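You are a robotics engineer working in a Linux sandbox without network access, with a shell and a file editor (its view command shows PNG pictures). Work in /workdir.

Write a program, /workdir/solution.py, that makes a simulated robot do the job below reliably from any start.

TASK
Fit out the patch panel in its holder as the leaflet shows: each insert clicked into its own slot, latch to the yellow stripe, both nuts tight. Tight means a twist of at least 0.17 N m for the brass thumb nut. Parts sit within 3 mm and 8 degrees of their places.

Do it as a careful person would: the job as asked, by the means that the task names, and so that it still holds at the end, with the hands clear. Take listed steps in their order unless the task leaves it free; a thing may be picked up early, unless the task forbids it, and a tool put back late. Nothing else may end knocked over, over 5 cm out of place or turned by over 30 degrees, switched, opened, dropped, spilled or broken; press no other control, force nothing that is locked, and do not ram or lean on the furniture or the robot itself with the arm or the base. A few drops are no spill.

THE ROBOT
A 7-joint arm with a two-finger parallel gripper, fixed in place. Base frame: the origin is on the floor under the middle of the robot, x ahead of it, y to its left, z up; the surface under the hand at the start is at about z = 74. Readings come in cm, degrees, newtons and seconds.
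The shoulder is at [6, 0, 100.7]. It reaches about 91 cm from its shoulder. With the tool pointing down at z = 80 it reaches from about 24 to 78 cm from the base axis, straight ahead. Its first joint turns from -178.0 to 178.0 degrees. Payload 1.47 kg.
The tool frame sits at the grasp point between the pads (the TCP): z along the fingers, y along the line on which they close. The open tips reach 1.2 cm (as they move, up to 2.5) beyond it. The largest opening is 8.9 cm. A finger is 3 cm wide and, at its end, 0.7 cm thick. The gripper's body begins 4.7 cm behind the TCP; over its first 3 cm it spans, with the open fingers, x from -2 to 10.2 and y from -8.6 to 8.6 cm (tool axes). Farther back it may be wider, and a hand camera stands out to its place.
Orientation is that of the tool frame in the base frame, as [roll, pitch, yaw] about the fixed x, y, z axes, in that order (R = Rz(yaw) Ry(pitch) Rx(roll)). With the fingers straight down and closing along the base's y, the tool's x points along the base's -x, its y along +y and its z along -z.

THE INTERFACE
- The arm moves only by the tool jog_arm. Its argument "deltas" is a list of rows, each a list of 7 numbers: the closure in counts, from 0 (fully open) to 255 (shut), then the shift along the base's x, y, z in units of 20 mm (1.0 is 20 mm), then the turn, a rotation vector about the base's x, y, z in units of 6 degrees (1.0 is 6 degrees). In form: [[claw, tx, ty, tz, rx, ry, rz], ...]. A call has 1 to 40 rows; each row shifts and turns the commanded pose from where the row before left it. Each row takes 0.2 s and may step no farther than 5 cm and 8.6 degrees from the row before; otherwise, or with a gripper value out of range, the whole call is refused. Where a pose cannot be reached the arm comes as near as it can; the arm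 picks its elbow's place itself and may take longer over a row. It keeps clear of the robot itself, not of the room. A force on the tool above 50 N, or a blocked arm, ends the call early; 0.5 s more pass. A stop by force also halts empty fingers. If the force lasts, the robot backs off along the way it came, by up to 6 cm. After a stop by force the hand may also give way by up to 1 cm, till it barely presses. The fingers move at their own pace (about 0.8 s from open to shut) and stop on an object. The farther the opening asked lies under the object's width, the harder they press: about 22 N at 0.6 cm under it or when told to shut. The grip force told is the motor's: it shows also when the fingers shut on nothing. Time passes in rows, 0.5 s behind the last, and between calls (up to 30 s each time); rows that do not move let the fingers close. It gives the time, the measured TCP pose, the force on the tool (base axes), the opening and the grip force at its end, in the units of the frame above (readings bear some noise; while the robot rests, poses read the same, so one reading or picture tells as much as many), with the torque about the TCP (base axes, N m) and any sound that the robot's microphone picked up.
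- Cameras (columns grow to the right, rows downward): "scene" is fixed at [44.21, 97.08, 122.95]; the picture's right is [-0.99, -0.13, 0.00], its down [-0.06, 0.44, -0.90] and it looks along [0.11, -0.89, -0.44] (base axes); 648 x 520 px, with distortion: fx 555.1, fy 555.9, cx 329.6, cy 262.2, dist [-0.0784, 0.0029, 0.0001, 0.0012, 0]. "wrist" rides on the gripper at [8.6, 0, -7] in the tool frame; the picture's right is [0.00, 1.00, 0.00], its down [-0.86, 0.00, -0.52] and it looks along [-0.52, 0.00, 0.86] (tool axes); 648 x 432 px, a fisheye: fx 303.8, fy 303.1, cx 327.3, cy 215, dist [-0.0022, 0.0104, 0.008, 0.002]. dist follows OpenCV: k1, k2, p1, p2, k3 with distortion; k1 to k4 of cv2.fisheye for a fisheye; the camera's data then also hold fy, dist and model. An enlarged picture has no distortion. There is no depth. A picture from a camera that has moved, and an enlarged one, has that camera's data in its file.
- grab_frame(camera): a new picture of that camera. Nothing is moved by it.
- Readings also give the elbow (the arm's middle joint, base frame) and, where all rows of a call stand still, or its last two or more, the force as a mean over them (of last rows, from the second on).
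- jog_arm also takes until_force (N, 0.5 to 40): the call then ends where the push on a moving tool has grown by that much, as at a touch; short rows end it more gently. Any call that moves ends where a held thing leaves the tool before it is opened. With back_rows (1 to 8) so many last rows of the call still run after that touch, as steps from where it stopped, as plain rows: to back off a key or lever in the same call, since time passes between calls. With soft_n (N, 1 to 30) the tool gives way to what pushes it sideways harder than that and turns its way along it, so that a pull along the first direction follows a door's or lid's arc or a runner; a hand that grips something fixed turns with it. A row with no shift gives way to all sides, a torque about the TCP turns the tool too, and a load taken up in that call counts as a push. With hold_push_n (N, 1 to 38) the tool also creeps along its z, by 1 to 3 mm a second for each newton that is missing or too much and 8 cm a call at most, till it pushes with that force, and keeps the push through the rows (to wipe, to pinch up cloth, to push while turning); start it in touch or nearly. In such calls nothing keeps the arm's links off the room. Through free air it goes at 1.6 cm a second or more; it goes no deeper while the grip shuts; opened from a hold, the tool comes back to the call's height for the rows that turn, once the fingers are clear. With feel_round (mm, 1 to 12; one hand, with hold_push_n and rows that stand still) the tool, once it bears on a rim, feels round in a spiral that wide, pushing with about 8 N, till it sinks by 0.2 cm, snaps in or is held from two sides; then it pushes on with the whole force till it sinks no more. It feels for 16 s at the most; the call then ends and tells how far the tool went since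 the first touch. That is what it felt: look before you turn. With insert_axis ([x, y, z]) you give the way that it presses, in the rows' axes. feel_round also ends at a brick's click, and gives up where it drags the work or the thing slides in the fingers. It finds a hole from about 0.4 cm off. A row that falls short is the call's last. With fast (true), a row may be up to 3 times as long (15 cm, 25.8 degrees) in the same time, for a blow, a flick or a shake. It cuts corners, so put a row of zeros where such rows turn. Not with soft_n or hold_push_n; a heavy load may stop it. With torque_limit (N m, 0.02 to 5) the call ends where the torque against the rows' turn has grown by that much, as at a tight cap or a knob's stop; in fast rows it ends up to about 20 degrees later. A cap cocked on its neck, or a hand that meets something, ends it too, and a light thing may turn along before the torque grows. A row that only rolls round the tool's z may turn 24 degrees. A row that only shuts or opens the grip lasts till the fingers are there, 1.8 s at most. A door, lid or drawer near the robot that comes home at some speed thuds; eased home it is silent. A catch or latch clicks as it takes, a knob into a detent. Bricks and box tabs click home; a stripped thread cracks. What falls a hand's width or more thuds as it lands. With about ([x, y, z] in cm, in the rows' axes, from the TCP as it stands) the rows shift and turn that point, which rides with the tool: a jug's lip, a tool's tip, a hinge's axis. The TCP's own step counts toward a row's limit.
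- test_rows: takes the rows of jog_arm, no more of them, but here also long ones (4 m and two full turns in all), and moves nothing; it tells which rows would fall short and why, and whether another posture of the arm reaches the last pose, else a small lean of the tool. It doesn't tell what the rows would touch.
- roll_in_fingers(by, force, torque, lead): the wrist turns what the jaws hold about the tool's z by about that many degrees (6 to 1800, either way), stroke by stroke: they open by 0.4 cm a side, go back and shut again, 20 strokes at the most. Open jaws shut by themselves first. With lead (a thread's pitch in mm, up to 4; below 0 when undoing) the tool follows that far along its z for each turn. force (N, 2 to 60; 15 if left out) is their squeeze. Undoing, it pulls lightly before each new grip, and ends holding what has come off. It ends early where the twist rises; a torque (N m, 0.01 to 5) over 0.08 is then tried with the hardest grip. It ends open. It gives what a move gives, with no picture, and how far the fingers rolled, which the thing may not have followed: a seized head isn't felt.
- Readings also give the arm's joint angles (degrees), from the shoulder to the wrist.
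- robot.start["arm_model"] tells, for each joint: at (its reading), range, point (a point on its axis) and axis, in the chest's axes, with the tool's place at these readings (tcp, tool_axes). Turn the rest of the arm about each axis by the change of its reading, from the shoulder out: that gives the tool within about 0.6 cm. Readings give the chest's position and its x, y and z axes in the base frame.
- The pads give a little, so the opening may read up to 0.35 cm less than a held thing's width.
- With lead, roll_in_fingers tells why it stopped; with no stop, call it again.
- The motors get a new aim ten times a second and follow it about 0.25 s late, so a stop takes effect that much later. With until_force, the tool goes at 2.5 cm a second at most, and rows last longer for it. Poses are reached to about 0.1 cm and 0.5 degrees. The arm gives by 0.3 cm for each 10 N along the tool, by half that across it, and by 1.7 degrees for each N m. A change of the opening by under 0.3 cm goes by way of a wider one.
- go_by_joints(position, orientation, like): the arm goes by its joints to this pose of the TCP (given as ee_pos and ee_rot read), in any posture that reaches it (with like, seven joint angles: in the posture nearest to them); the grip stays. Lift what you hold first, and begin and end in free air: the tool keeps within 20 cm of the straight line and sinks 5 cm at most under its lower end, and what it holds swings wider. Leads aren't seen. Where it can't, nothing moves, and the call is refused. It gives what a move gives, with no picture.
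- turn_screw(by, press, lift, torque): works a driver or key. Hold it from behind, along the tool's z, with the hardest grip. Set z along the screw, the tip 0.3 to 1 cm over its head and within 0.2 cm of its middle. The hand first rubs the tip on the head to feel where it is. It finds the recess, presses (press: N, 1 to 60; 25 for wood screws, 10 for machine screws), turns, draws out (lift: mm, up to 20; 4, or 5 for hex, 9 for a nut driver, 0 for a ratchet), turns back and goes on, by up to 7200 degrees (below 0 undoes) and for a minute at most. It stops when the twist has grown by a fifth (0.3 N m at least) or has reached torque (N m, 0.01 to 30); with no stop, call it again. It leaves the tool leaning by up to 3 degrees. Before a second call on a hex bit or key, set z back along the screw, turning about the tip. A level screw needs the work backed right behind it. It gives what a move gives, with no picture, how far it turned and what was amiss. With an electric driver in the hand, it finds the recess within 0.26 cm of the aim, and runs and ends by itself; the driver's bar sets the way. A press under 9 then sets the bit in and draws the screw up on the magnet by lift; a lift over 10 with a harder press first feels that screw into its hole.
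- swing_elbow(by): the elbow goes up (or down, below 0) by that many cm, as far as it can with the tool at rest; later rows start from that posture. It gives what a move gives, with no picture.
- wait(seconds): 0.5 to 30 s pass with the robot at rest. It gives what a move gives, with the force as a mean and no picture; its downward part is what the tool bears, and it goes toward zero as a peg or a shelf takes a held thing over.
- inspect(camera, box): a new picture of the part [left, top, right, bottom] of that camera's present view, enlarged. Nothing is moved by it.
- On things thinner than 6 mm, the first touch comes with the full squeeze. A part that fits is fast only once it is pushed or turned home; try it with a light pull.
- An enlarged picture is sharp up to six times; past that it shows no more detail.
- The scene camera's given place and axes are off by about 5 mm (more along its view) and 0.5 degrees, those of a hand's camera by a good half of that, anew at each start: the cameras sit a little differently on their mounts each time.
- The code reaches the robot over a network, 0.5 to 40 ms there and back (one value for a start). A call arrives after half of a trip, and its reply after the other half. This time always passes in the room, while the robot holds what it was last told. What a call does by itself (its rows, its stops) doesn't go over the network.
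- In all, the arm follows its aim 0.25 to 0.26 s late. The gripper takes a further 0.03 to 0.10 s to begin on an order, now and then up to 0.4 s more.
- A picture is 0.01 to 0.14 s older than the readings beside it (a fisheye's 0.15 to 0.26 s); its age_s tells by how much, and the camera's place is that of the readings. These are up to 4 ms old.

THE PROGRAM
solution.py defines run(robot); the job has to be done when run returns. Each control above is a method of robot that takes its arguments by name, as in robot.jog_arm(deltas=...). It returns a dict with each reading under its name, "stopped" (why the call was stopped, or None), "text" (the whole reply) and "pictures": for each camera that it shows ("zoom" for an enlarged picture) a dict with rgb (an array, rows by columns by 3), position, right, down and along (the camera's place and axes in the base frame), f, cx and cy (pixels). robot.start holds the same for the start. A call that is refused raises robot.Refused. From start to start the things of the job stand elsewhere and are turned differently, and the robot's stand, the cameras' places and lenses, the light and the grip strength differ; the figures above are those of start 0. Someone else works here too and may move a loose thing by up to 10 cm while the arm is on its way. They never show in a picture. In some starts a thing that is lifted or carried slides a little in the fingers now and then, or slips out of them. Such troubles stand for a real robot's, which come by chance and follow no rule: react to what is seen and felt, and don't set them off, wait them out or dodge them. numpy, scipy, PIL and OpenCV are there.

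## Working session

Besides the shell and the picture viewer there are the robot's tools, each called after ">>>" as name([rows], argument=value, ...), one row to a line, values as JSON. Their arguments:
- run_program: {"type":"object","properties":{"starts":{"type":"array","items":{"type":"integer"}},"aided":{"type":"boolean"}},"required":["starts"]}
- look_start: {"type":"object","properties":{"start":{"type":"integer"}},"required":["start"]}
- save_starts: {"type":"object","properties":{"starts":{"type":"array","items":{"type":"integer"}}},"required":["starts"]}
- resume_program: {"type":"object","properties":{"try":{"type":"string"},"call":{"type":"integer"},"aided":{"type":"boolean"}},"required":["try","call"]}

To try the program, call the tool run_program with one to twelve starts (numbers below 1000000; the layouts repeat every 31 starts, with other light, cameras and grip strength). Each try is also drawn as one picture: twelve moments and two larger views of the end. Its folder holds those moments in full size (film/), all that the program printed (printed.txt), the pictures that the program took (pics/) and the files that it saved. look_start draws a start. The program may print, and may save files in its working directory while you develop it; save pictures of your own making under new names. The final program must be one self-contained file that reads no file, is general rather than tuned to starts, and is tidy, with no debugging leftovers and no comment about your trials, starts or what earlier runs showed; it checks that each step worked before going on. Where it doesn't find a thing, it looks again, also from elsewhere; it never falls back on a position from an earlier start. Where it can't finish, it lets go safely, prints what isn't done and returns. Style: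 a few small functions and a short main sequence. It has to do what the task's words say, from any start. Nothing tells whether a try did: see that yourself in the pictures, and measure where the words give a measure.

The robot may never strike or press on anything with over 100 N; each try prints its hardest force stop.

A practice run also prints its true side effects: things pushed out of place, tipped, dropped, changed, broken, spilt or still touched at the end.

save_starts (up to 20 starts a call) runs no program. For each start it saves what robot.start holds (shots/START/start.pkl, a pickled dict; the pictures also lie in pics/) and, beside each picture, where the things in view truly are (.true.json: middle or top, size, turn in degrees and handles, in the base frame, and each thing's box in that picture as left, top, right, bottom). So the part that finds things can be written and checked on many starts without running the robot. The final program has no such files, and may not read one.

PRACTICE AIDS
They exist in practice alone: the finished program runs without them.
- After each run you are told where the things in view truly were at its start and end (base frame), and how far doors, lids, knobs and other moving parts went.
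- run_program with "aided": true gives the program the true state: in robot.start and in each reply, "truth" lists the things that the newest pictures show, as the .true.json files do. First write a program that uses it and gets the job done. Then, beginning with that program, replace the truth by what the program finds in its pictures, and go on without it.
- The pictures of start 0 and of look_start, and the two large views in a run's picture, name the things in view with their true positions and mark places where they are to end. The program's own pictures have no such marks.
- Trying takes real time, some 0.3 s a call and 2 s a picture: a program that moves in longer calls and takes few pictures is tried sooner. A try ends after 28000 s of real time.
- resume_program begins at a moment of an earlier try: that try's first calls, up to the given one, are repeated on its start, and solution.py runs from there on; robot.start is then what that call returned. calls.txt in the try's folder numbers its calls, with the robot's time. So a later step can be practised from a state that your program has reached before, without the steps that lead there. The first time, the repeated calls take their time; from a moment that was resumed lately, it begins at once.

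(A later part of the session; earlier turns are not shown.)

>>> run_program(starts=[131,128,130,149,143,124,127,129,133,134,135,138], aided=true)

```text
start 131: the program ran to its end; ended at 712 s after 424 calls; force stops 0; side effects: none; picture: runs/018_start131/film.png
truly, at the start (base frame, cm): cable bar middle [50.7, 61.3, 74.5], turned -2.0 degrees; long spacer middle [49.9, 40.6, 75.8], turned 111.0 degrees; long spacer middle [55.1, 3.7, 75.8], turned 67.0 degrees; blue keystone jack middle [46.6, 23.7, 75.6], turned -126.0 degrees; yellow keystone jack middle [51.8, 51.0, 75.6], turned -93.0 degrees; blank insert middle [51.3, 9.7, 75.2], turned 85.0 degrees; red keystone jack middle [40.5, 28.8, 75.6], turned 167.0 degrees; green keystone jack middle [69.7, 5.4, 75.6], turned 78.0 degrees; white keystone jack middle [63.4, 1.3, 75.6], turned 41.0 degrees; blank insert middle [47.7, 35.2, 75.2], turned 104.0 degrees; orange keystone jack middle [43.6, 52.6, 75.6], turned -150.0 degrees; brass thumb nut middle [55.1, 28.2, 74.7], turned -66.0 degrees; brass thumb nut middle [62.3, 11.2, 74.7], turned 82.0 degrees; patch panel middle [62.5, 31.0, 78.6], turned -90.0 degrees; orange patch lead middle [54.5, -12.3, 74.3]; first orange patch plug middle [64.1, -7.7, 74.5], turned -90.0 degrees
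truly, at the end (base frame, cm): cable bar middle [62.6, 31.1, 80.3], turned -90.0 degrees; long spacer middle [62.6, 42.4, 78.0], turned 89.0 degrees; long spacer middle [62.5, 19.8, 78.0], turned 93.0 degrees; blue keystone jack middle [62.6, 39.8, 77.0], turned -91.0 degrees; yellow keystone jack middle [62.6, 37.3, 77.0], turned -90.0 degrees; blank insert middle [62.6, 24.8, 76.6], turned -90.0 degrees; red keystone jack middle [62.6, 32.3, 77.0], turned -90.0 degrees; green keystone jack middle [62.6, 29.8, 77.0], turned -90.0 degrees; white keystone jack middle [62.6, 27.3, 77.0], turned -90.0 degrees; blank insert middle [62.6, 34.8, 76.6], turned -90.0 degrees; orange keystone jack middle [62.6, 22.3, 77.0], turned -90.0 degrees; brass thumb nut middle [62.5, 42.4, 81.5], turned -33.0 degrees; brass thumb nut middle [62.5, 19.8, 81.5], turned 14.0 degrees; patch panel middle [62.5, 31.1, 78.6], turned -90.0 degrees; patch panel leaflet middle [86.5, 29.7, 87.3], turned -95.0 degrees; first orange patch plug latch middle [65.5, -7.7, 75.0], turned to -0.0 degrees (shut 0.0, open 8.0)
truly, parts that move: first orange patch plug latch turns from 0 (shut) to 8 (open) degrees: -0 at the start, -0 to -0 on the way, -0 at the end
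calls 424 sim 712.3 real 1502

start 128: the program ran to its end; ended at 760 s after 447 calls; force stops 0; side effects: none; picture: runs/018_start128/film.png
truly, at the start (base frame, cm): cable bar middle [56.8, -27.4, 74.5], turned -127.0 degrees; long spacer middle [81.7, -23.7, 75.8], turned 153.0 degrees; long spacer middle [46.5, -22.9, 75.8], turned -178.0 degrees; blue keystone jack middle [72.7, -29.4, 75.6], turned 155.0 degrees; yellow keystone jack middle [70.5, -35.8, 75.6], turned 96.0 degrees; blank insert middle [53.3, -22.4, 75.2], turned 25.0 degrees; red keystone jack middle [77.6, -13.6, 75.6], turned -120.0 degrees; green keystone jack middle [49.7, -50.7, 75.6], turned 105.0 degrees; white keystone jack middle [46.0, -56.4, 75.6], turned -176.0 degrees; blank insert middle [59.1, -14.0, 75.2], turned 70.0 degrees; orange keystone jack middle [49.4, -12.3, 75.6], turned 111.0 degrees; brass thumb nut middle [67.0, -4.9, 74.7], turned -118.0 degrees; brass thumb nut middle [35.5, -21.5, 74.7], turned -2.0 degrees; patch panel middle [66.1, -29.4, 78.6], turned -135.0 degrees; orange patch lead middle [29.8, -54.3, 74.3]
truly, at the end (base frame, cm): cable bar middle [66.1, -29.4, 80.3], turned -135.0 degrees; long spacer middle [58.1, -37.3, 78.0], turned -156.0 degrees; long spacer middle [74.1, -21.5, 78.0], turned 171.0 degrees; blue keystone jack middle [72.4, -23.3, 77.0], turned -135.0 degrees; yellow keystone jack middle [70.6, -25.0, 77.0], turned -135.0 degrees; blank insert middle [68.8, -26.8, 76.6], turned -135.0 degrees; red keystone jack middle [67.1, -28.6, 77.0], turned -135.0 degrees; green keystone jack middle [65.3, -30.3, 77.0], turned -135.0 degrees; white keystone jack middle [63.5, -32.1, 77.0], turned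 -135.0 degrees; blank insert middle [61.8, -33.8, 76.6], turned -135.0 degrees; orange keystone jack middle [60.0, -35.6, 77.0], turned -135.0 degrees; brass thumb nut middle [74.1, -21.4, 81.5], turned -157.0 degrees; brass thumb nut middle [58.1, -37.3, 81.5], turned -66.0 degrees; patch panel middle [66.1, -29.4, 78.6], turned -135.0 degrees; patch panel leaflet middle [79.9, -50.5, 87.3], turned -145.0 degrees; first orange patch plug latch middle [40.8, -58.8, 75.0], turned to -0.0 degrees (shut 0.0, open 8.0)
truly, parts that move: first orange patch plug latch turns from 0 (shut) to 8 (open) degrees: -0 at the start, -0 to -0 on the way, -0 at the end; second orange patch plug latch turns from 0 (shut) to 8 (open) degrees: -0 at the start, -0 to -0 on the way, -0 at the end
calls 447 sim 759.9 real 1608

start 130: the program ran to its end; ended at 843 s after 519 calls; force stops 0; side effects: none; picture: runs/018_start130/film.png
truly, at the start (base frame, cm): cable bar middle [19.0, 58.5, 74.5], turned 0.0 degrees; long spacer middle [-8.8, 64.1, 75.8], turned -71.0 degrees; long spacer middle [21.6, 55.0, 75.8], turned 117.0 degrees; blue keystone jack middle [16.0, 51.6, 75.6], turned 12.0 degrees; yellow keystone jack middle [-8.2, 70.0, 75.6], turned -99.0 degrees; blank insert middle [42.7, 61.0, 75.2], turned 88.0 degrees; red keystone jack middle [4.1, 47.9, 75.6], turned 25.0 degrees; green keystone jack middle [50.0, 59.5, 75.6], turned -95.0 degrees; white keystone jack middle [18.2, 45.0, 75.6], turned 49.0 degrees; blank insert middle [-1.0, 77.1, 75.2], turned -140.0 degrees; orange keystone jack middle [16.1, 62.1, 75.6], turned -31.0 degrees; brass thumb nut middle [28.7, 54.1, 74.7], turned -129.0 degrees; brass thumb nut middle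 [38.2, 67.9, 74.7], turned 100.0 degrees; patch panel middle [19.0, 67.5, 78.6], turned 0.0 degrees; red t-shirt middle [-33.0, 52.0, 77.3]; grey washing basket middle [-32.4, 53.0, 76.0], turned 0.0 degrees
truly, at the end (base frame, cm): cable bar middle [19.0, 67.5, 80.3], turned 0.0 degrees; long spacer middle [30.4, 67.5, 78.0], turned -78.0 degrees; long spacer middle [7.8, 67.6, 78.0], turned 112.0 degrees; blue keystone jack middle [10.3, 67.6, 77.0], turned 0.0 degrees; yellow keystone jack middle [12.8, 67.6, 77.0], turned 0.0 degrees; blank insert middle [15.3, 67.6, 76.6], turned 0.0 degrees; red keystone jack middle [17.8, 67.6, 77.0], turned 0.0 degrees; green keystone jack middle [20.3, 67.6, 77.0], turned 0.0 degrees; white keystone jack middle [22.8, 67.6, 77.0], turned 0.0 degrees; blank insert middle [25.3, 67.6, 76.6], turned 0.0 degrees; orange keystone jack middle [27.8, 67.5, 77.0], turned 0.0 degrees; brass thumb nut middle [7.8, 67.6, 81.5], turned -145.0 degrees; brass thumb nut middle [30.4, 67.4, 81.5], turned 150.0 degrees; patch panel middle [19.1, 67.5, 78.6], turned 0.0 degrees; patch panel leaflet middle [29.2, 89.7, 87.3], turned -2.0 degrees
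truly, parts that move: first orange patch plug latch turns from 0 (shut) to 8 (open) degrees: -0 at the start, -0 to -0 on the way, -0 at the end
calls 519 sim 843.3 real 1670

start 149: the program ran to its end; ended at 844 s after 486 calls; force stops 0; side effects: none; picture: runs/018_start149/film.png
truly, at the start (base frame, cm): cable bar middle [64.1, 9.8, 74.5], turned -87.0 degrees; long spacer middle [78.6, 39.9, 75.8], turned -102.0 degrees; long spacer middle [76.3, -9.1, 75.8], turned 163.0 degrees; blue keystone jack middle [59.7, 38.2, 75.6], turned -104.0 degrees; yellow keystone jack middle [48.9, 33.9, 75.6], turned 17.0 degrees; blank insert middle [58.3, 15.8, 75.2], turned -57.0 degrees; red keystone jack middle [65.8, 40.4, 75.6], turned 30.0 degrees; green keystone jack middle [80.9, 13.1, 75.6], turned 151.0 degrees; white keystone jack middle [80.3, -2.0, 75.6], turned 156.0 degrees; blank insert middle [53.7, 11.7, 75.2], turned 8.0 degrees; orange keystone jack middle [82.4, 42.5, 75.6], turned 0.0 degrees; brass thumb nut middle [64.2, 35.2, 74.7], turned -99.0 degrees; brass thumb nut middle [64.9, -14.3, 74.7], turned -171.0 degrees
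truly, at the end (base frame, cm): cable bar middle [72.5, 16.0, 80.3], turned -90.0 degrees; long spacer middle [72.4, 4.6, 78.0], turned -25.0 degrees; long spacer middle [72.5, 27.3, 78.0], turned 174.0 degrees; blue keystone jack middle [72.6, 24.7, 77.0], turned -90.0 degrees; yellow keystone jack middle [72.6, 22.2, 77.0], turned -90.0 degrees; blank insert middle [72.6, 19.7, 76.6], turned -90.0 degrees; red keystone jack middle [72.6, 17.2, 77.0], turned -91.0 degrees; green keystone jack middle [72.6, 14.7, 77.0], turned -90.0 degrees; white keystone jack middle [72.6, 12.2, 77.0], turned -90.0 degrees; blank insert middle [72.6, 9.7, 76.6], turned -91.0 degrees; orange keystone jack middle [72.5, 7.2, 77.0], turned -90.0 degrees; brass thumb nut middle [72.5, 27.3, 81.5], turned -137.0 degrees; brass thumb nut middle [72.4, 4.7, 81.5], turned 178.0 degrees; patch panel middle [72.5, 16.0, 78.6], turned -90.0 degrees; patch panel leaflet middle [94.8, 10.1, 87.3], turned -89.0 degrees; first orange patch plug latch middle [75.5, -22.7, 75.0], turned to -0.0 degrees (shut 0.0, open 8.0)
truly, parts that move: first orange patch plug latch turns from 0 (shut) to 8 (open) degrees: -0 at the start, -0 to -0 on the way, -0 at the end
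calls 486 sim 844.0 real 1626

start 143: the program ran to its end; ended at 799 s after 429 calls; force stops 0; side effects: none; picture: runs/018_start143/film.png
truly, at the start (base frame, cm): cable bar middle [53.7, 23.9, 74.5], turned -81.0 degrees; long spacer middle [44.2, 35.2, 75.8], turned 163.0 degrees; long spacer middle [55.1, 7.8, 75.8], turned -95.0 degrees; blue keystone jack middle [56.5, -2.6, 75.6], turned 134.0 degrees; yellow keystone jack middle [51.0, 40.0, 75.6], turned 35.0 degrees; blank insert middle [69.0, 20.9, 75.2], turned 34.0 degrees; red keystone jack middle [44.1, 31.0, 75.6], turned 150.0 degrees; green keystone jack middle [70.3, 26.3, 75.6], turned -154.0 degrees; white keystone jack middle [43.5, -0.9, 75.6], turned 136.0 degrees; blank insert middle [57.7, 43.7, 75.2], turned 41.0 degrees; orange keystone jack middle [46.8, 15.7, 75.6], turned -91.0 degrees; brass thumb nut middle [66.1, 41.9, 74.7], turned -167.0 degrees; brass thumb nut middle [35.1, 11.9, 74.7], turned 119.0 degrees
truly, at the end (base frame, cm): cable bar middle [62.5, 21.0, 80.3], turned -90.0 degrees; long spacer middle [62.5, 32.3, 78.0], turned 146.0 degrees; long spacer middle [62.5, 9.7, 78.0], turned -79.0 degrees; blue keystone jack middle [62.6, 29.7, 77.0], turned -90.0 degrees; yellow keystone jack middle [62.6, 27.2, 77.0], turned -90.0 degrees; blank insert middle [62.6, 14.7, 76.6], turned -90.0 degrees; red keystone jack middle [62.6, 22.2, 77.0], turned -90.0 degrees; green keystone jack middle [62.6, 19.7, 77.0], turned -90.0 degrees; white keystone jack middle [62.6, 17.2, 77.0], turned -91.0 degrees; blank insert middle [62.6, 24.7, 76.6], turned -91.0 degrees; orange keystone jack middle [62.5, 12.2, 77.0], turned -91.0 degrees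; brass thumb nut middle [62.5, 32.3, 81.5], turned -177.0 degrees; brass thumb nut middle [62.4, 9.7, 81.5], turned 80.0 degrees; patch panel middle [62.5, 21.0, 78.6], turned -90.0 degrees; patch panel leaflet middle [85.1, 24.6, 87.3], turned -86.0 degrees; first orange patch plug latch middle [65.5, -17.7, 75.0], turned to -0.0 degrees (shut 0.0, open 8.0)
truly, parts that move: first orange patch plug latch turns from 0 (shut) to 8 (open) degrees: -0 at the start, -0 to -0 on the way, -0 at the end
nut: the arm did not arrive (stopped in row 8: the held thing left the tool; the commanded pose is now the measured one)
calls 429 sim 798.6 real 1675

start 124: the program ran to its end; ended at 2335 s after 317 calls; force stops 0; side effects: none; picture: runs/018_start124/film.png
truly, at the start (base frame, cm): cable bar middle [54.6, 26.7, 74.5], turned -87.0 degrees; long spacer middle [47.8, 20.0, 75.8], turned -70.0 degrees; long spacer middle [51.9, -4.2, 75.8], turned 163.0 degrees; blue keystone jack middle [49.9, -0.3, 75.6], turned 156.0 degrees; yellow keystone jack middle [69.9, 44.3, 75.6], turned 150.0 degrees; blank insert middle [69.9, 30.5, 75.2], turned -165.0 degrees; red keystone jack middle [47.5, 24.0, 75.6], turned -62.0 degrees; green keystone jack middle [59.1, 5.3, 75.6], turned -117.0 degrees; white keystone jack middle [37.5, 11.7, 75.6], turned -146.0 degrees; blank insert middle [48.0, 15.0, 75.2], turned 69.0 degrees; orange keystone jack middle [39.1, 37.1, 75.6], turned 160.0 degrees; brass thumb nut middle [51.4, 45.5, 74.7], turned -92.0 degrees; brass thumb nut middle [70.9, 1.7, 74.7], turned 163.0 degrees; patch panel middle [62.5, 21.0, 78.6], turned -90.0 degrees
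truly, at the end (base frame, cm): cable bar middle [54.6, 26.7, 74.5], turned -87.0 degrees; long spacer middle [47.8, 20.0, 75.8], turned -70.0 degrees; long spacer middle [51.9, -4.2, 75.8], turned 163.0 degrees; blue keystone jack middle [49.9, -0.3, 75.6], turned 156.0 degrees; yellow keystone jack middle [55.4, 39.4, 75.8], turned 130.0 degrees; blank insert middle [69.9, 30.5, 75.2], turned -165.0 degrees; red keystone jack middle [62.6, 22.3, 77.0], turned -90.0 degrees; green keystone jack middle [59.1, 5.3, 75.6], turned -117.0 degrees; white keystone jack middle [37.5, 11.7, 75.6], turned -146.0 degrees; blank insert middle [48.0, 15.0, 75.2], turned 69.0 degrees; orange keystone jack middle [39.1, 37.1, 75.6], turned 160.0 degrees; brass thumb nut middle [59.7, 42.0, 74.7], turned -89.0 degrees; brass thumb nut middle [70.9, 1.7, 74.7], turned 163.0 degrees; first orange patch plug latch middle [65.5, -17.7, 75.0], turned to -0.0 degrees (shut 0.0, open 8.0); first bench bullet lead socket middle [73.7, -27.5, 75.0], turned -90.0 degrees; first orange patch plug middle [64.1, -17.7, 74.5], turned -90.0 degrees
truly, parts that move: first orange patch plug latch turns from 0 (shut) to 8 (open) degrees: -0 at the start, -0 to -0 on the way, -0 at the end; first white patch plug latch turns from 0 (shut) to 8 (open) degrees: -0 at the start, -0 to -0 on the way, -0 at the end; second orange patch plug latch turns from 0 (shut) to 8 (open) degrees: -0 at the start, -0 to -0 on the way, -0 at the end
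yellow jack: the arm did not arrive (stopped in row 13: the held thing left the tool; the commanded pose is now the measured one)
  return _methods._mean(a, axis=axis, dtype=dtype,
  ret = ret.dtype.type(ret / rcount)
  ret = um.true_divide(
yellow jack: the yellow jack could not be taken up
yellow jack: the fingers did not close on the yellow jack
yellow jack: the fingers touched something beside the yellow jack
Stopped: the fingers touched something beside the yellow jack. Not fitted: yellow jack, blue jack, orange jack, white jack, green jack, blank, blank, spacer, spacer, bar, nut, nut.
calls 317 sim 2334.9 real 4037

start 127: the program ran to its end; ended at 889 s after 484 calls; force stops 0; side effects: none; picture: runs/018_start127/film.png
truly, at the start (base frame, cm): cable bar middle [60.8, 16.8, 74.5], turned -88.0 degrees; long spacer middle [74.0, 23.1, 75.8], turned 161.0 degrees; long spacer middle [63.0, -10.1, 75.8], turned -79.0 degrees; blue keystone jack middle [48.1, 5.5, 75.6], turned 148.0 degrees; yellow keystone jack middle [56.2, 19.5, 75.6], turned 55.0 degrees; blank insert middle [78.2, -19.9, 75.2], turned -24.0 degrees; red keystone jack middle [53.6, 38.6, 75.6], turned -106.0 degrees; green keystone jack middle [41.9, 2.6, 75.6], turned -81.0 degrees; white keystone jack middle [72.0, 6.7, 75.6], turned -14.0 degrees; blank insert middle [73.6, 11.6, 75.2], turned 113.0 degrees; orange keystone jack middle [53.0, 13.8, 75.6], turned -156.0 degrees; brass thumb nut middle [53.6, 30.7, 74.7], turned -42.0 degrees; brass thumb nut middle [62.3, -17.3, 74.7], turned -150.0 degrees
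truly, at the end (base frame, cm): cable bar middle [67.5, 11.1, 80.3], turned -90.0 degrees; long spacer middle [67.6, -0.3, 78.0], turned 114.0 degrees; long spacer middle [67.6, 22.3, 78.0], turned -64.0 degrees; blue keystone jack middle [67.6, 19.8, 77.0], turned -90.0 degrees; yellow keystone jack middle [67.6, 17.3, 77.0], turned -90.0 degrees; blank insert middle [67.6, 4.8, 76.6], turned -90.0 degrees; red keystone jack middle [67.6, 12.3, 77.0], turned -90.0 degrees; green keystone jack middle [67.6, 9.8, 77.0], turned -90.0 degrees; white keystone jack middle [67.6, 7.3, 77.0], turned -90.0 degrees; blank insert middle [67.6, 14.8, 76.6], turned -90.0 degrees; orange keystone jack middle [67.6, 2.3, 77.0], turned -90.0 degrees; brass thumb nut middle [67.6, -0.3, 81.5], turned -86.0 degrees; brass thumb nut middle [67.5, 22.3, 81.5], turned 31.0 degrees; patch panel middle [67.6, 11.0, 78.6], turned -90.0 degrees; patch panel leaflet middle [90.8, 8.8, 87.3], turned -77.0 degrees; first orange patch plug latch middle [70.5, -27.7, 75.0], turned to -0.0 degrees (shut 0.0, open 8.0)
truly, parts that move: first orange patch plug latch turns from 0 (shut) to 8 (open) degrees: -0 at the start, -0 to -0 on the way, -0 at the end
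calls 484 sim 888.7 real 1831

start 129: the program ran to its end; ended at 645 s after 255 calls; force stops 0; side effects: keystone blank is still touched; picture: runs/018_start129/film.png
truly, at the start (base frame, cm): cable bar middle [57.2, 14.0, 74.5], turned -90.0 degrees; long spacer middle [51.9, 24.6, 75.8], turned 96.0 degrees; long spacer middle [61.6, 11.1, 75.8], turned -104.0 degrees; blue keystone jack middle [69.1, -6.3, 75.6], turned -16.0 degrees; yellow keystone jack middle [75.4, 22.7, 75.6], turned 4.0 degrees; blank insert middle [60.7, 31.6, 75.2], turned 18.0 degrees; red keystone jack middle [60.6, -1.0, 75.6], turned 13.0 degrees; green keystone jack middle [75.0, -5.5, 75.6], turned -58.0 degrees; white keystone jack middle [72.5, -0.8, 75.6], turned -72.0 degrees; blank insert middle [55.7, 33.1, 75.2], turned 111.0 degrees; orange keystone jack middle [44.7, 12.9, 75.6], turned 143.0 degrees; brass thumb nut middle [65.3, 38.2, 74.7], turned 63.0 degrees; brass thumb nut middle [64.6, -5.9, 74.7], turned 113.0 degrees; orange patch lead middle [59.5, -27.3, 74.3]; first orange patch plug middle [69.1, -22.7, 74.5], turned -90.0 degrees; second orange patch plug middle [69.1, -31.9, 74.5], turned -90.0 degrees
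truly, at the end (base frame, cm): cable bar middle [57.2, 14.0, 74.5], turned -90.0 degrees; long spacer middle [51.9, 24.6, 75.8], turned 96.0 degrees; long spacer middle [61.6, 11.1, 75.8], turned -104.0 degrees; blue keystone jack middle [67.6, 24.7, 77.0], turned -90.0 degrees; yellow keystone jack middle [67.6, 22.2, 77.0], turned -90.0 degrees; blank insert middle [67.6, 19.7, 76.6], turned -90.0 degrees; red keystone jack middle [67.6, 17.2, 77.0], turned -90.0 degrees; green keystone jack middle [67.6, 14.7, 77.0], turned -90.0 degrees; white keystone jack middle [67.6, 12.2, 77.0], turned -90.0 degrees; blank insert middle [63.2, 22.5, 75.2], turned -173.0 degrees; orange keystone jack middle [67.6, 7.2, 77.0], turned -90.0 degrees; brass thumb nut middle [65.3, 38.2, 74.7], turned 63.0 degrees; brass thumb nut middle [64.6, -5.9, 74.7], turned 113.0 degrees; patch panel middle [67.5, 16.0, 78.6], turned -90.0 degrees; patch panel leaflet middle [88.8, 16.0, 87.3], turned -90.0 degrees; grey washing basket middle [53.0, 67.4, 76.0], turned -90.0 degrees
truly, parts that move: first orange patch plug latch turns from 0 (shut) to 8 (open) degrees: -0 at the start, -0 to -0 on the way, -0 at the end
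blank: the arm did not arrive (stopped in row 19: the held thing left the tool; the commanded pose is now the measured one)
blank: the fingers did not close on the blank
blank: the fingers did not close on the blank
blank: the fingers did not close on the blank
Stopped: the fingers did not close on the blank. Not fitted: blank, spacer, spacer, bar, nut, nut.
calls 255 sim 644.6 real 1533

start 133: the program ran to its end; ended at 669 s after 149 calls; force stops 0; side effects: none; picture: runs/018_start133/film.png
truly, at the start (base frame, cm): cable bar middle [53.2, 22.4, 74.5], turned 112.0 degrees; long spacer middle [51.2, 5.5, 75.8], turned -49.0 degrees; long spacer middle [42.2, 1.3, 75.8], turned 44.0 degrees; blue keystone jack middle [64.5, -2.8, 75.6], turned 24.0 degrees; yellow keystone jack middle [43.0, 7.7, 75.6], turned 155.0 degrees; blank insert middle [69.6, 19.6, 75.2], turned 127.0 degrees; red keystone jack middle [56.2, 38.8, 75.6], turned 110.0 degrees; green keystone jack middle [57.0, 3.6, 75.6], turned 142.0 degrees; white keystone jack middle [67.5, 28.5, 75.6], turned 69.0 degrees; blank insert middle [43.2, 39.5, 75.2], turned -142.0 degrees; orange keystone jack middle [69.2, 44.5, 75.6], turned -4.0 degrees; brass thumb nut middle [76.7, 39.5, 74.7], turned -72.0 degrees; brass thumb nut middle [72.0, 12.4, 74.7], turned -77.0 degrees; patch panel middle [62.5, 16.0, 78.6], turned -90.0 degrees; orange patch lead middle [54.5, -27.3, 74.3]; first orange patch plug middle [64.1, -22.7, 74.5], turned -90.0 degrees
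truly, at the end (base frame, cm): cable bar middle [53.2, 22.4, 74.5], turned 112.0 degrees; long spacer middle [51.2, 5.5, 75.8], turned -49.0 degrees; long spacer middle [42.2, 1.3, 75.8], turned 44.0 degrees; blue keystone jack middle [64.5, -2.8, 75.6], turned 24.0 degrees; yellow keystone jack middle [61.7, 21.7, 77.9], turned -95.0 degrees; blank insert middle [69.6, 19.6, 75.2], turned 127.0 degrees; red keystone jack middle [62.5, 17.3, 77.0], turned -90.0 degrees; green keystone jack middle [57.0, 3.6, 75.6], turned 142.0 degrees; white keystone jack middle [67.5, 28.5, 75.6], turned 69.0 degrees; blank insert middle [43.2, 39.5, 75.2], turned -142.0 degrees; orange keystone jack middle [69.2, 44.5, 75.6], turned -4.0 degrees; brass thumb nut middle [76.7, 39.5, 74.7], turned -72.0 degrees; brass thumb nut middle [72.0, 12.4, 74.7], turned -77.0 degrees; first orange patch plug latch middle [65.5, -22.7, 75.0], turned to -0.0 degrees (shut 0.0, open 8.0); first bench bullet lead socket middle [73.7, -32.5, 75.0], turned -90.0 degrees; first orange patch plug middle [64.1, -22.7, 74.5], turned -90.0 degrees
truly, parts that move: first orange patch plug latch turns from 0 (shut) to 8 (open) degrees: -0 at the start, -0 to -0 on the way, -0 at the end; second orange patch plug latch turns from 0 (shut) to 8 (open) degrees: -0 at the start, -0 to -0 on the way, -0 at the end
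yellow jack: the arm did not arrive (stopped in row 21: the held thing left the tool; the commanded pose is now the measured one)
  return _methods._mean(a, axis=axis, dtype=dtype,
  ret = ret.dtype.type(ret / rcount)
  ret = um.true_divide(
yellow jack: the arm did not arrive (out of reach)
yellow jack: the arm did not arrive (out of reach)
yellow jack: the arm did not arrive (out of reach)
Stopped: the arm did not arrive (out of reach). Not fitted: yellow jack, blue jack, orange jack, white jack, green jack, blank, blank, spacer, spacer, bar, nut, nut.
calls 149 sim 668.7 real 1596

start 134: the program ran to its end; ended at 745 s after 409 calls; force stops 0; side effects: none; picture: runs/018_start134/film.png
truly, at the start (base frame, cm): cable bar middle [53.7, 8.3, 74.5], turned -86.0 degrees; long spacer middle [40.1, 14.9, 75.8], turned 1.0 degrees; long spacer middle [58.0, 0.6, 75.8], turned -17.0 degrees; blue keystone jack middle [66.8, -22.0, 75.6], turned -58.0 degrees; yellow keystone jack middle [69.7, 22.2, 75.6], turned 14.0 degrees; blank insert middle [71.3, -23.0, 75.2], turned 118.0 degrees; red keystone jack middle [37.0, 10.7, 75.6], turned 14.0 degrees; green keystone jack middle [44.9, 1.0, 75.6], turned -36.0 degrees; white keystone jack middle [60.2, -6.5, 75.6], turned 102.0 degrees; blank insert middle [49.3, 17.3, 75.2], turned 107.0 degrees; orange keystone jack middle [57.5, 34.9, 75.6], turned 136.0 degrees; brass thumb nut middle [44.4, 6.3, 74.7], turned 38.0 degrees; brass thumb nut middle [63.0, -15.7, 74.7], turned 59.0 degrees; orange patch lead middle [54.5, -32.3, 74.3]; first orange patch plug middle [64.1, -27.7, 74.5], turned -90.0 degrees; second orange patch plug middle [64.1, -36.9, 74.5], turned -90.0 degrees
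truly, at the end (base frame, cm): cable bar middle [62.4, 11.1, 80.3], turned -90.0 degrees; long spacer middle [62.5, 22.3, 78.0], turned -23.0 degrees; long spacer middle [62.4, -0.3, 78.0], turned 62.0 degrees; blue keystone jack middle [62.6, 19.8, 77.0], turned -91.0 degrees; yellow keystone jack middle [62.6, 17.3, 77.0], turned -90.0 degrees; blank insert middle [62.6, 14.8, 76.6], turned -90.0 degrees; red keystone jack middle [62.5, 12.3, 77.0], turned -90.0 degrees; green keystone jack middle [62.5, 9.8, 77.0], turned -91.0 degrees; white keystone jack middle [62.5, 7.3, 77.0], turned -90.0 degrees; blank insert middle [62.5, 4.8, 76.6], turned -90.0 degrees; orange keystone jack middle [62.5, 2.3, 77.0], turned -90.0 degrees; brass thumb nut middle [62.4, -0.2, 81.5], turned 18.0 degrees; brass thumb nut middle [62.5, 22.4, 81.5], turned 65.0 degrees; patch panel middle [62.5, 11.1, 78.6], turned -90.0 degrees; patch panel leaflet middle [85.9, 0.5, 87.3], turned -87.0 degrees; first orange patch plug latch middle [65.5, -27.7, 75.0], turned to -0.0 degrees (shut 0.0, open 8.0)
truly, parts that move: first orange patch plug latch turns from 0 (shut) to 8 (open) degrees: -0 at the start, -0 to -0 on the way, -0 at the end
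calls 409 sim 744.9 real 1620

start 135: the program ran to its end; ended at 870 s after 483 calls; force stops 0; side effects: none; picture: runs/018_start135/film.png
truly, at the start (base frame, cm): cable bar middle [58.4, -3.5, 74.5], turned -20.0 degrees; long spacer middle [60.6, 28.7, 75.8], turned 154.0 degrees; long spacer middle [62.4, 9.4, 75.8], turned 177.0 degrees; blue keystone jack middle [58.2, 19.9, 75.6], turned 39.0 degrees; yellow keystone jack middle [47.1, 17.5, 75.6], turned -102.0 degrees; blank insert middle [71.0, -12.7, 75.2], turned 111.0 degrees; red keystone jack middle [57.4, 41.4, 75.6], turned 101.0 degrees; green keystone jack middle [76.8, 14.6, 75.6], turned -177.0 degrees; white keystone jack middle [73.1, -1.6, 75.6], turned -29.0 degrees; blank insert middle [55.0, 47.0, 75.2], turned -168.0 degrees; orange keystone jack middle [59.3, 34.5, 75.6], turned 146.0 degrees; brass thumb nut middle [67.9, 42.5, 74.7], turned -22.0 degrees; brass thumb nut middle [72.9, 6.2, 74.7], turned -18.0 degrees; patch panel middle [67.5, 21.0, 78.6], turned -90.0 degrees
truly, at the end (base frame, cm): cable bar middle [67.5, 21.0, 80.3], turned 90.0 degrees; long spacer middle [67.6, 32.3, 78.0], turned 124.0 degrees; long spacer middle [67.4, 9.7, 78.0], turned -92.0 degrees; blue keystone jack middle [67.6, 29.8, 77.0], turned -91.0 degrees; yellow keystone jack middle [67.6, 27.3, 77.0], turned -90.0 degrees; blank insert middle [67.6, 14.8, 76.6], turned -91.0 degrees; red keystone jack middle [67.6, 22.3, 77.0], turned -91.0 degrees; green keystone jack middle [67.6, 19.8, 77.0], turned -90.0 degrees; white keystone jack middle [67.6, 17.3, 77.0], turned -91.0 degrees; blank insert middle [67.6, 24.8, 76.6], turned -91.0 degrees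; orange keystone jack middle [67.5, 12.3, 77.0], turned -90.0 degrees; brass thumb nut middle [67.4, 9.7, 81.5], turned -37.0 degrees; brass thumb nut middle [67.5, 32.3, 81.5], turned 78.0 degrees; patch panel middle [67.5, 21.0, 78.6], turned -90.0 degrees; patch panel leaflet middle [92.6, 21.7, 87.3], turned -93.0 degrees; first orange patch plug latch middle [70.5, -17.7, 75.0], turned to -0.0 degrees (shut 0.0, open 8.0)
truly, parts that move: first orange patch plug latch turns from 0 (shut) to 8 (open) degrees: -0 at the start, -0 to -0 on the way, -0 at the end
blank: the blank did not go onto its seat
calls 483 sim 870.2 real 1828

start 138: the program ran to its end; ended at 827 s after 482 calls; force stops 0; side effects: none; picture: runs/018_start138/film.png
truly, at the start (base frame, cm): cable bar middle [42.4, 28.5, 74.5], turned -72.0 degrees; long spacer middle [67.3, 36.2, 75.8], turned -49.0 degrees; long spacer middle [54.5, 12.0, 75.8], turned 39.0 degrees; blue keystone jack middle [49.8, 23.2, 75.6], turned 158.0 degrees; yellow keystone jack middle [56.4, 47.6, 75.6], turned -33.0 degrees; blank insert middle [61.7, -0.7, 75.2], turned 119.0 degrees; red keystone jack middle [54.3, 20.1, 75.6], turned 76.0 degrees; green keystone jack middle [56.2, 6.6, 75.6], turned -30.0 degrees; white keystone jack middle [68.7, 7.4, 75.6], turned -99.0 degrees; blank insert middle [52.8, 35.2, 75.2], turned 4.0 degrees; orange keystone jack middle [54.0, 27.5, 75.6], turned 130.0 degrees; brass thumb nut middle [66.7, 44.0, 74.7], turned -18.0 degrees; brass thumb nut middle [65.7, -7.3, 74.7], turned 141.0 degrees; patch panel middle [62.5, 26.0, 78.6], turned -90.0 degrees
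truly, at the end (base frame, cm): cable bar middle [62.5, 26.1, 80.3], turned -90.0 degrees; long spacer middle [62.5, 14.7, 78.0], turned -141.0 degrees; long spacer middle [62.6, 37.4, 78.0], turned 48.0 degrees; blue keystone jack middle [62.6, 34.8, 77.0], turned -90.0 degrees; yellow keystone jack middle [62.6, 32.3, 77.0], turned -90.0 degrees; blank insert middle [62.6, 19.8, 76.6], turned -90.0 degrees; red keystone jack middle [62.6, 27.3, 77.0], turned -90.0 degrees; green keystone jack middle [62.6, 24.8, 77.0], turned -90.0 degrees; white keystone jack middle [62.6, 22.3, 77.0], turned -91.0 degrees; blank insert middle [62.6, 29.8, 76.6], turned -90.0 degrees; orange keystone jack middle [62.6, 17.3, 77.0], turned -91.0 degrees; brass thumb nut middle [62.5, 14.8, 81.5], turned -27.0 degrees; brass thumb nut middle [62.5, 37.4, 81.5], turned -31.0 degrees; patch panel middle [62.5, 26.1, 78.6], turned -90.0 degrees; patch panel leaflet middle [85.2, 23.1, 87.3], turned -100.0 degrees; first orange patch plug latch middle [65.5, -12.7, 75.0], turned to -0.0 degrees (shut 0.0, open 8.0)
truly, parts that move: first orange patch plug latch turns from 0 (shut) to 8 (open) degrees: -0 at the start, -0 to -0 on the way, -0 at the end
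blank: the blank did not go onto its seat
calls 482 sim 827.3 real 1715
```

```bash
cd /workdir; mkdir -p data/r18; for s in 131 128 130 149 143 124 127 129 133 134 135 138; do for f in runs/018_start$s/v*.pkl; do ln $f data/r18/s${s}_$(basename $f) 2>/dev/null; done; done; ls data/r18 | wc -l; df -h . | tail -1
for s in 124 129 133 143; do echo == $s; n=$(grep -n "left the tool" runs/018_start$s/calls.log | head -1 | cut -d: -f1); sed -n "$((n-14)),$((n+4))p" runs/018_start$s/calls.log | cut -c1-250; done
```

```text
507
/dev/vda        252G  3.8G   78G   5% /
== 124
46 102.2 jog_arm rows=2 {'until_force': 4} pos=[62.57, 22.27, 80.56] rot=[-179.9, 0.0, 90.1] F=[0.4, 0.6, 0.2] Tz=[-0.01, 0.0, 0.03] w=2.28 J7=-93.1  
         held red jack true-belief(tool)=[-0.04, 0.03, 0.12] yaw 0.1 1
47 104.7 jog_arm rows=11 {'until_force': 12} pos=[62.59, 22.29, 79.39] rot=[-179.9, 0.0, 90.1] F=[0.2, 0.3, 0.2] Tz=[-0.03, -0.02, 0.04] w=2.28 J7=-93.5 snap stopped in row 10: the force on the tool changed by as much as was asked; the commanded pose
         held red jack true-belief(tool)=[0.04, 0.01, 0.05] yaw 0.1 0
      time_s: 104.7 | ee_pos: [62.59, 22.29, 79.39] | ee_rot: [-179.9, 0.0, 90.1] | ft_force: [0.2, 0.3, 0.2] | ft_torque: [-0.03, -0.02, 0.04] | width: 2.28 | gripper_force: 20.7 | joint angles: [-120.9, -51.3, 129.8, 90.0, 43.8, 60.1, -93.5] | elbo
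48 105.7 jog_arm rows=1 {} pos=[62.59, 22.29, 79.39] rot=[-179.9, 0.0, 90.1] F=[-0.09, -0.06, 0.03] Tz=[-0.02, 0.01, 0.03] w=2.98 J7=-93.5  
49 106.4 jog_arm rows=1 {} pos=[62.47, 22.37, 82.33] rot=[-180.0, 0.0, 90.1] F=[1.6, 1.0, -0.6] Tz=[0.0, 0.0, -0.03] w=2.98 J7=-92.7  
50 107.6 jog_arm rows=1 {} pos=[62.51, 22.34, 82.32] rot=[-179.9, 0.0, 90.1] F=[0.22, -0.21, -0.05] Tz=[0.02, -0.02, 0.02] w=2.67 J7=-92.6  
51 111.3 jog_arm rows=16 {} pos=[69.8, 43.99, 81.11] rot=[179.9, -21.0, 59.1] F=[-0.08, 0.36, -0.18] Tz=[0.02, 0.01, 0.02] w=2.67 J7=-49.7  
52 111.3 inspect rows=0 {'box': [242, 171, 420, 349]} pos=None rot=None F=None Tz=None w=None J7=0  
53 114.6 jog_arm rows=2 {'until_force': 6} pos=[69.8, 44.02, 80.77] rot=[179.9, -21.0, 60.6] F=[1.0, 0.3, -0.1] Tz=[0.02, -0.01, -0.03] w=2.67 J7=-51.2  
54 116.7 jog_arm rows=5 {'until_force': 5} pos=[69.77, 43.97, 77.08] rot=[179.9, -21.0, 60.6] F=[0.5, 0.5, -0.4] Tz=[0.0, 0.0, -0.01] w=2.67 J7=-52.4  
55 117.6 jog_arm rows=2 {'until_force': 5} pos=[69.79, 43.95, 77.23] rot=[179.9, -21.0, 60.6] F=[0.2, 0.5, -0.6] Tz=[-0.04, 0.02, -0.03] w=2.67 J7=-52.4  
56 118.7 jog_arm rows=1 {} pos=[69.69, 44.01, 77.22] rot=[179.9, -21.0, 60.6] F=[-0.01, 0.03, 0.13] Tz=[0.01, -0.03, -0.01] w=1.71 J7=-52.4  
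57 123.8 jog_arm rows=19 {} pos=[52.09, 40.74, 82.92] rot=[-179.9, -18.8, 19.4] F=[-0.6, 2.3, -1.0] Tz=[-0.19, -0.05, -0.04] w=0.0 J7=-11.1  stopped in row 13: the held thing left the tool; the commanded pose is now the measured one
         held yellow jack true-belief(tool)=[0.47, 2.38, 6.0] yaw -20.6 120
      time_s: 123.8 | ee_pos: [52.09, 40.74, 82.92] | ee_rot: [-179.9, -18.8, 19.4] | ft_force: [-0.6, 2.3, -1.0] | ft_torque: [-0.19, -0.05, -0.04] | width: 0.0 | gripper_force: 17.5 | joint angles: [-82.1, -51.6, 116.0, 105.8, 58.7, 41.5, -11.1] | 
58 124.5 jog_arm rows=1 {} pos=[52.22, 40.67, 82.92] rot=[-180.0, -18.8, 19.4] F=[0.14, -0.17, -0.02] Tz=[-0.01, 0.01, 0.03] w=0.0 J7=-11.1  
         held yellow jack true-belief(tool)=[0.38, 2.26, 5.97] yaw -20.6 120
== 129
         held blank true-belief(tool)=[0.08, 0.01, 0.06] yaw 0.3 1
184 415.6 jog_arm rows=11 {'until_force': 12} pos=[67.56, 19.72, 79.26] rot=[-179.7, 0.1, -89.7] F=[-4.4, -0.9, 10.0] Tz=[-0.01, 0.04, -0.01] w=1.21 J7=111.0 snap 
         held blank true-belief(tool)=[0.09, 0.06, 0.01] yaw 0.3 0
185 417.3 jog_arm rows=1 {} pos=[67.54, 19.72, 79.26] rot=[-179.5, 0.1, -89.7] F=[-0.28, -0.16, -0.08] Tz=[0.02, 0.0, 0.02] w=1.9 J7=111.0  
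186 418.2 jog_arm rows=1 {} pos=[67.57, 19.82, 82.21] rot=[-179.4, 0.2, -89.7] F=[-0.2, 0.0, 1.2] Tz=[0.02, -0.01, -0.02] w=1.9 J7=110.8  
187 419.9 jog_arm rows=1 {} pos=[67.55, 19.8, 82.17] rot=[-179.5, 0.1, -89.7] F=[0.07, -0.21, 0.05] Tz=[-0.03, -0.02, 0.05] w=2.22 J7=110.8  
188 422.6 jog_arm rows=11 {} pos=[55.68, 33.17, 80.79] rot=[-180.0, -0.1, -68.2] F=[0.21, 0.06, -0.13] Tz=[-0.02, -0.02, 0.03] w=2.22 J7=108.1  
189 422.6 inspect rows=0 {'box': [242, 134, 430, 322]} pos=None rot=None F=None Tz=None w=None J7=0  
190 425.9 jog_arm rows=2 {'until_force': 6} pos=[55.68, 33.16, 80.34] rot=[180.0, -0.2, -69.1] F=[-0.2, -0.6, 0.4] Tz=[-0.01, 0.0, -0.01] w=2.22 J7=109.0  
191 426.8 jog_arm rows=2 {'until_force': 6} pos=[55.79, 33.06, 80.5] rot=[-179.9, -0.1, -69.2] F=[-0.3, 0.3, 0.1] Tz=[-0.04, 0.0, -0.02] w=2.22 J7=108.9  
192 427.8 jog_arm rows=2 {'until_force': 6} pos=[55.78, 33.01, 80.5] rot=[179.9, 0.1, -69.5] F=[0.7, 1.2, 0.1] Tz=[0.0, -0.01, 0.04] w=2.22 J7=108.8  
193 429.5 jog_arm rows=4 {'until_force': 5} pos=[55.78, 32.91, 78.1] rot=[179.9, 0.1, -69.5] F=[0.7, 0.7, -0.4] Tz=[0.0, 0.01, 0.0] w=2.22 J7=109.0  
194 430.5 jog_arm rows=2 {'until_force': 5} pos=[55.72, 32.99, 77.99] rot=[179.9, 0.1, -69.4] F=[0.1, -0.2, 0.0] Tz=[0.04, -0.04, 0.02] w=2.22 J7=109.1  
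195 431.6 jog_arm rows=1 {} pos=[55.77, 33.02, 78.01] rot=[179.9, 0.1, -69.5] F=[0.17, 0.04, 0.17] Tz=[-0.01, -0.03, 0.0] w=1.2 J7=109.1  
196 435.9 jog_arm rows=27 {} pos=[64.77, 15.28, 83.6] rot=[179.7, 0.0, 52.7] F=[-0.4, -0.3, 0.4] Tz=[0.09, 0.06, 0.01] w=0.0 J7=-23.7  stopped in row 19: the held thing left the tool; the commanded pose is now the measured one
         held blank true-belief(tool)=[5.24, -0.55, 4.3] yaw -37.3 0
      time_s: 435.9 | ee_pos: [64.77, 15.28, 83.6] | ee_rot: [179.7, 0.0, 52.7] | ft_force: [-0.4, -0.3, 0.4] | ft_torque: [0.09, 0.06, 0.01] | width: 0.0 | gripper_force: 22.1 | joint angles: [-10.9, 38.7, 32.5, 91.0, -23.9, 57.2, -23.7] | elbow: [2
197 436.6 jog_arm rows=1 {} pos=[64.72, 15.3, 83.59] rot=[179.8, 0.0, 52.6] F=[-0.18, -0.32, -0.29] Tz=[0.04, -0.01, 0.05] w=0.0 J7=-23.6  
         held blank true-belief(tool)=[5.26, -0.5, 4.29] yaw -37.4 0
== 133
         held red jack true-belief(tool)=[-0.06, -0.0, 0.07] yaw 0.3 0
45 110.1 jog_arm rows=12 {'until_force': 12} pos=[62.52, 17.26, 79.4] rot=[-179.9, 0.0, -89.7] F=[0.1, -0.8, 1.9] Tz=[0.01, 0.04, 0.01] w=2.28 J7=73.3 snap stopped in row 12: the force on the tool changed by as much as was asked; the commanded pose n
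         held red jack true-belief(tool)=[-0.03, 0.02, 0.06] yaw 0.3 0
      time_s: 110.1 | ee_pos: [62.52, 17.26, 79.4] | ee_rot: [-179.9, 0.0, -89.7] | ft_force: [0.1, -0.8, 1.9] | ft_torque: [0.01, 0.04, 0.01] | width: 2.28 | gripper_force: 20.5 | joint angles: [-114.2, -61.3, 112.5, 93.7, 60.6, 68.5, 73.3] | elbow:
46 111.0 jog_arm rows=1 {} pos=[62.52, 17.27, 79.4] rot=[-179.9, 0.0, -89.7] F=[-0.13, -0.01, 0.0] Tz=[-0.02, 0.0, 0.02] w=3.0 J7=73.3  
47 111.8 jog_arm rows=1 {} pos=[62.67, 17.28, 82.29] rot=[-179.8, 0.0, -89.7] F=[0.1, -0.2, 0.2] Tz=[0.02, -0.01, 0.02] w=3.0 J7=74.2  
48 113.5 jog_arm rows=1 {} pos=[62.66, 17.28, 82.26] rot=[-179.9, 0.0, -89.7] F=[-0.18, 0.03, 0.04] Tz=[0.0, -0.01, 0.0] w=3.25 J7=74.2  
49 116.7 jog_arm rows=13 {} pos=[43.08, 7.77, 80.71] rot=[-179.9, 0.0, -24.9] F=[0.04, 0.22, -0.12] Tz=[-0.01, -0.02, -0.02] w=3.25 J7=1.0  
50 116.7 inspect rows=0 {'box': [234, 145, 428, 339]} pos=None rot=None F=None Tz=None w=None J7=0  
51 119.7 jog_arm rows=2 {'until_force': 6} pos=[43.07, 7.77, 80.36] rot=[-179.9, 0.0, -25.4] F=[-0.4, 0.4, -0.9] Tz=[0.02, 0.02, 0.02] w=3.25 J7=1.1  
52 120.7 jog_arm rows=2 {'until_force': 6} pos=[42.97, 7.69, 80.44] rot=[-179.9, 0.0, -25.4] F=[-0.5, 0.5, -1.0] Tz=[0.01, 0.0, 0.01] w=3.25 J7=1.1  
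53 122.4 jog_arm rows=4 {'until_force': 5} pos=[42.98, 7.79, 78.02] rot=[-179.9, 0.0, -25.4] F=[0.8, -0.8, 0.2] Tz=[0.02, -0.03, 0.01] w=3.25 J7=-0.8  
54 123.3 jog_arm rows=2 {'until_force': 5} pos=[43.03, 7.67, 78.01] rot=[-179.9, 0.0, -25.4] F=[-0.6, -0.7, 0.1] Tz=[0.02, -0.02, -0.01] w=3.25 J7=-0.9  
55 124.2 jog_arm rows=1 {} pos=[43.03, 7.67, 78.02] rot=[-179.9, 0.0, -25.4] F=[0.12, 0.17, -0.13] Tz=[0.0, 0.01, -0.01] w=2.25 J7=-0.9  
56 129.0 jog_arm rows=21 {} pos=[62.51, 22.34, 83.33] rot=[179.8, 0.1, 90.2] F=[0.07, -0.17, -0.22] Tz=[0.01, -0.05, 0.0] w=0.0 J7=-88.4  stopped in row 21: the held thing left the tool; the commanded pose is now the measured one
         held yellow jack true-belief(tool)=[-0.59, -0.83, 3.15] yaw 5.2 0
      time_s: 129.0 | ee_pos: [62.51, 22.34, 83.33] | ee_rot: [179.8, 0.1, 90.2] | ft_force: [-0.5, 0.7, 0.4] | mean force: [0.07, -0.17, -0.22] | ft_torque: [0.01, -0.05, 0.0] | width: 0.0 | gripper_force: 16.8 | joint angles: [-124.4, -43.8, 135.4,
57 129.7 jog_arm rows=1 {} pos=[62.51, 22.34, 83.33] rot=[179.8, 0.1, 90.2] F=[-0.03, 0.07, -0.34] Tz=[0.03, 0.06, 0.04] w=0.0 J7=-88.4  
         held yellow jack true-belief(tool)=[-0.59, -0.83, 3.15] yaw 5.2 0
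== 143
231 449.3 jog_arm rows=12 {'until_force': 4} pos=[62.52, 23.56, 82.68] rot=[-179.8, 0.2, 89.7] F=[-0.3, -0.4, 0.4] Tz=[0.06, 0.01, 0.0] w=1.4 J7=-89.0  stopped in row 11: the force on the tool changed by as much as was asked; the commanded pose now l
         held bar true-belief(tool)=[0.04, 0.0, 0.11] yaw -0.3 0
      time_s: 449.3 | ee_pos: [62.52, 23.56, 82.68] | ee_rot: [-179.8, 0.2, 89.7] | ft_force: [-0.3, -0.4, 0.4] | ft_torque: [0.06, 0.01, 0.0] | width: 1.4 | gripper_force: 27.9 | joint angles: [-121.5, -47.6, 131.4, 88.0, 38.5, 62.6, -89.0] | elbow:
232 450.2 jog_arm rows=1 {} pos=[62.52, 23.56, 82.68] rot=[-179.8, 0.2, 89.7] F=[-0.18, 0.03, 0.16] Tz=[0.01, -0.01, -0.02] w=2.1 J7=-89.0  
233 451.1 jog_arm rows=1 {} pos=[62.46, 23.58, 84.72] rot=[-179.8, 0.2, 89.7] F=[-0.7, 0.4, 0.5] Tz=[0.02, -0.02, -0.03] w=2.1 J7=-88.4  
234 452.5 jog_arm rows=1 {} pos=[62.47, 23.54, 84.71] rot=[-179.8, 0.2, 89.7] F=[-0.19, 0.05, -0.07] Tz=[-0.01, 0.0, 0.04] w=3.34 J7=-88.4  
235 455.7 jog_arm rows=13 {} pos=[35.04, 11.86, 80.83] rot=[179.8, 0.2, 84.8] F=[-0.02, 0.17, 0.11] Tz=[0.0, 0.02, 0.0] w=3.34 J7=-88.3  
236 455.7 inspect rows=0 {'box': [231, 123, 423, 315]} pos=None rot=None F=None Tz=None w=None J7=0  
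237 458.2 jog_arm rows=2 {'until_force': 6} pos=[35.09, 11.8, 80.46] rot=[179.8, 0.2, 79.7] F=[0.1, -0.2, -0.5] Tz=[-0.03, -0.01, -0.01] w=3.34 J7=-83.5  
238 459.2 jog_arm rows=2 {'until_force': 6} pos=[35.16, 11.87, 80.48] rot=[179.8, 0.2, 79.7] F=[0.4, 0.4, 0.7] Tz=[0.01, 0.02, 0.01] w=3.34 J7=-83.3  
239 460.1 jog_arm rows=2 {'until_force': 6} pos=[35.12, 11.96, 80.39] rot=[-179.7, -0.1, 79.7] F=[-0.6, 0.6, -0.2] Tz=[-0.01, 0.0, -0.01] w=3.34 J7=-83.4  
240 461.1 jog_arm rows=2 {'until_force': 6} pos=[35.12, 11.96, 80.43] rot=[-179.8, -0.1, 79.7] F=[-0.6, 1.6, -0.5] Tz=[0.0, -0.02, 0.04] w=3.34 J7=-83.4  
241 463.3 jog_arm rows=5 {'until_force': 5} pos=[35.09, 11.92, 76.84] rot=[179.7, -0.1, 79.3] F=[0.3, 0.3, -0.6] Tz=[0.0, 0.03, 0.01] w=3.34 J7=-78.4  
242 464.4 jog_arm rows=1 {} pos=[35.09, 11.92, 76.84] rot=[179.6, -0.1, 79.3] F=[0.27, 0.01, 0.08] Tz=[0.02, 0.05, 0.02] w=2.35 J7=-78.4  
243 466.4 jog_arm rows=17 {} pos=[43.24, 18.48, 86.42] rot=[-179.8, 0.1, 82.8] F=[-2.4, 3.3, 0.7] Tz=[-0.2, -0.19, 0.03] w=0.0 J7=-70.6  stopped in row 8: the held thing left the tool; the commanded pose is now the measured one
         held nut true-belief(tool)=[-7.79, -8.59, 9.7] yaw -54.2 0
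      time_s: 466.4 | ee_pos: [43.24, 18.48, 86.42] | ee_rot: [-179.8, 0.1, 82.8] | ft_force: [-2.4, 3.3, 0.7] | ft_torque: [-0.2, -0.19, 0.03] | width: 0.0 | gripper_force: 20.9 | joint angles: [-59.2, -13.5, 84.6, 136.3, 18.6, 46.8, -70.6] | elbow:
244 467.2 jog_arm rows=1 {} pos=[43.26, 18.14, 86.34] rot=[-179.6, 0.4, 82.5] F=[-0.13, 0.16, 0.11] Tz=[-0.01, 0.02, -0.02] w=0.0 J7=-70.6  
         held nut true-belief(tool)=[-7.43, -8.57, 9.69] yaw -54.5 0
```

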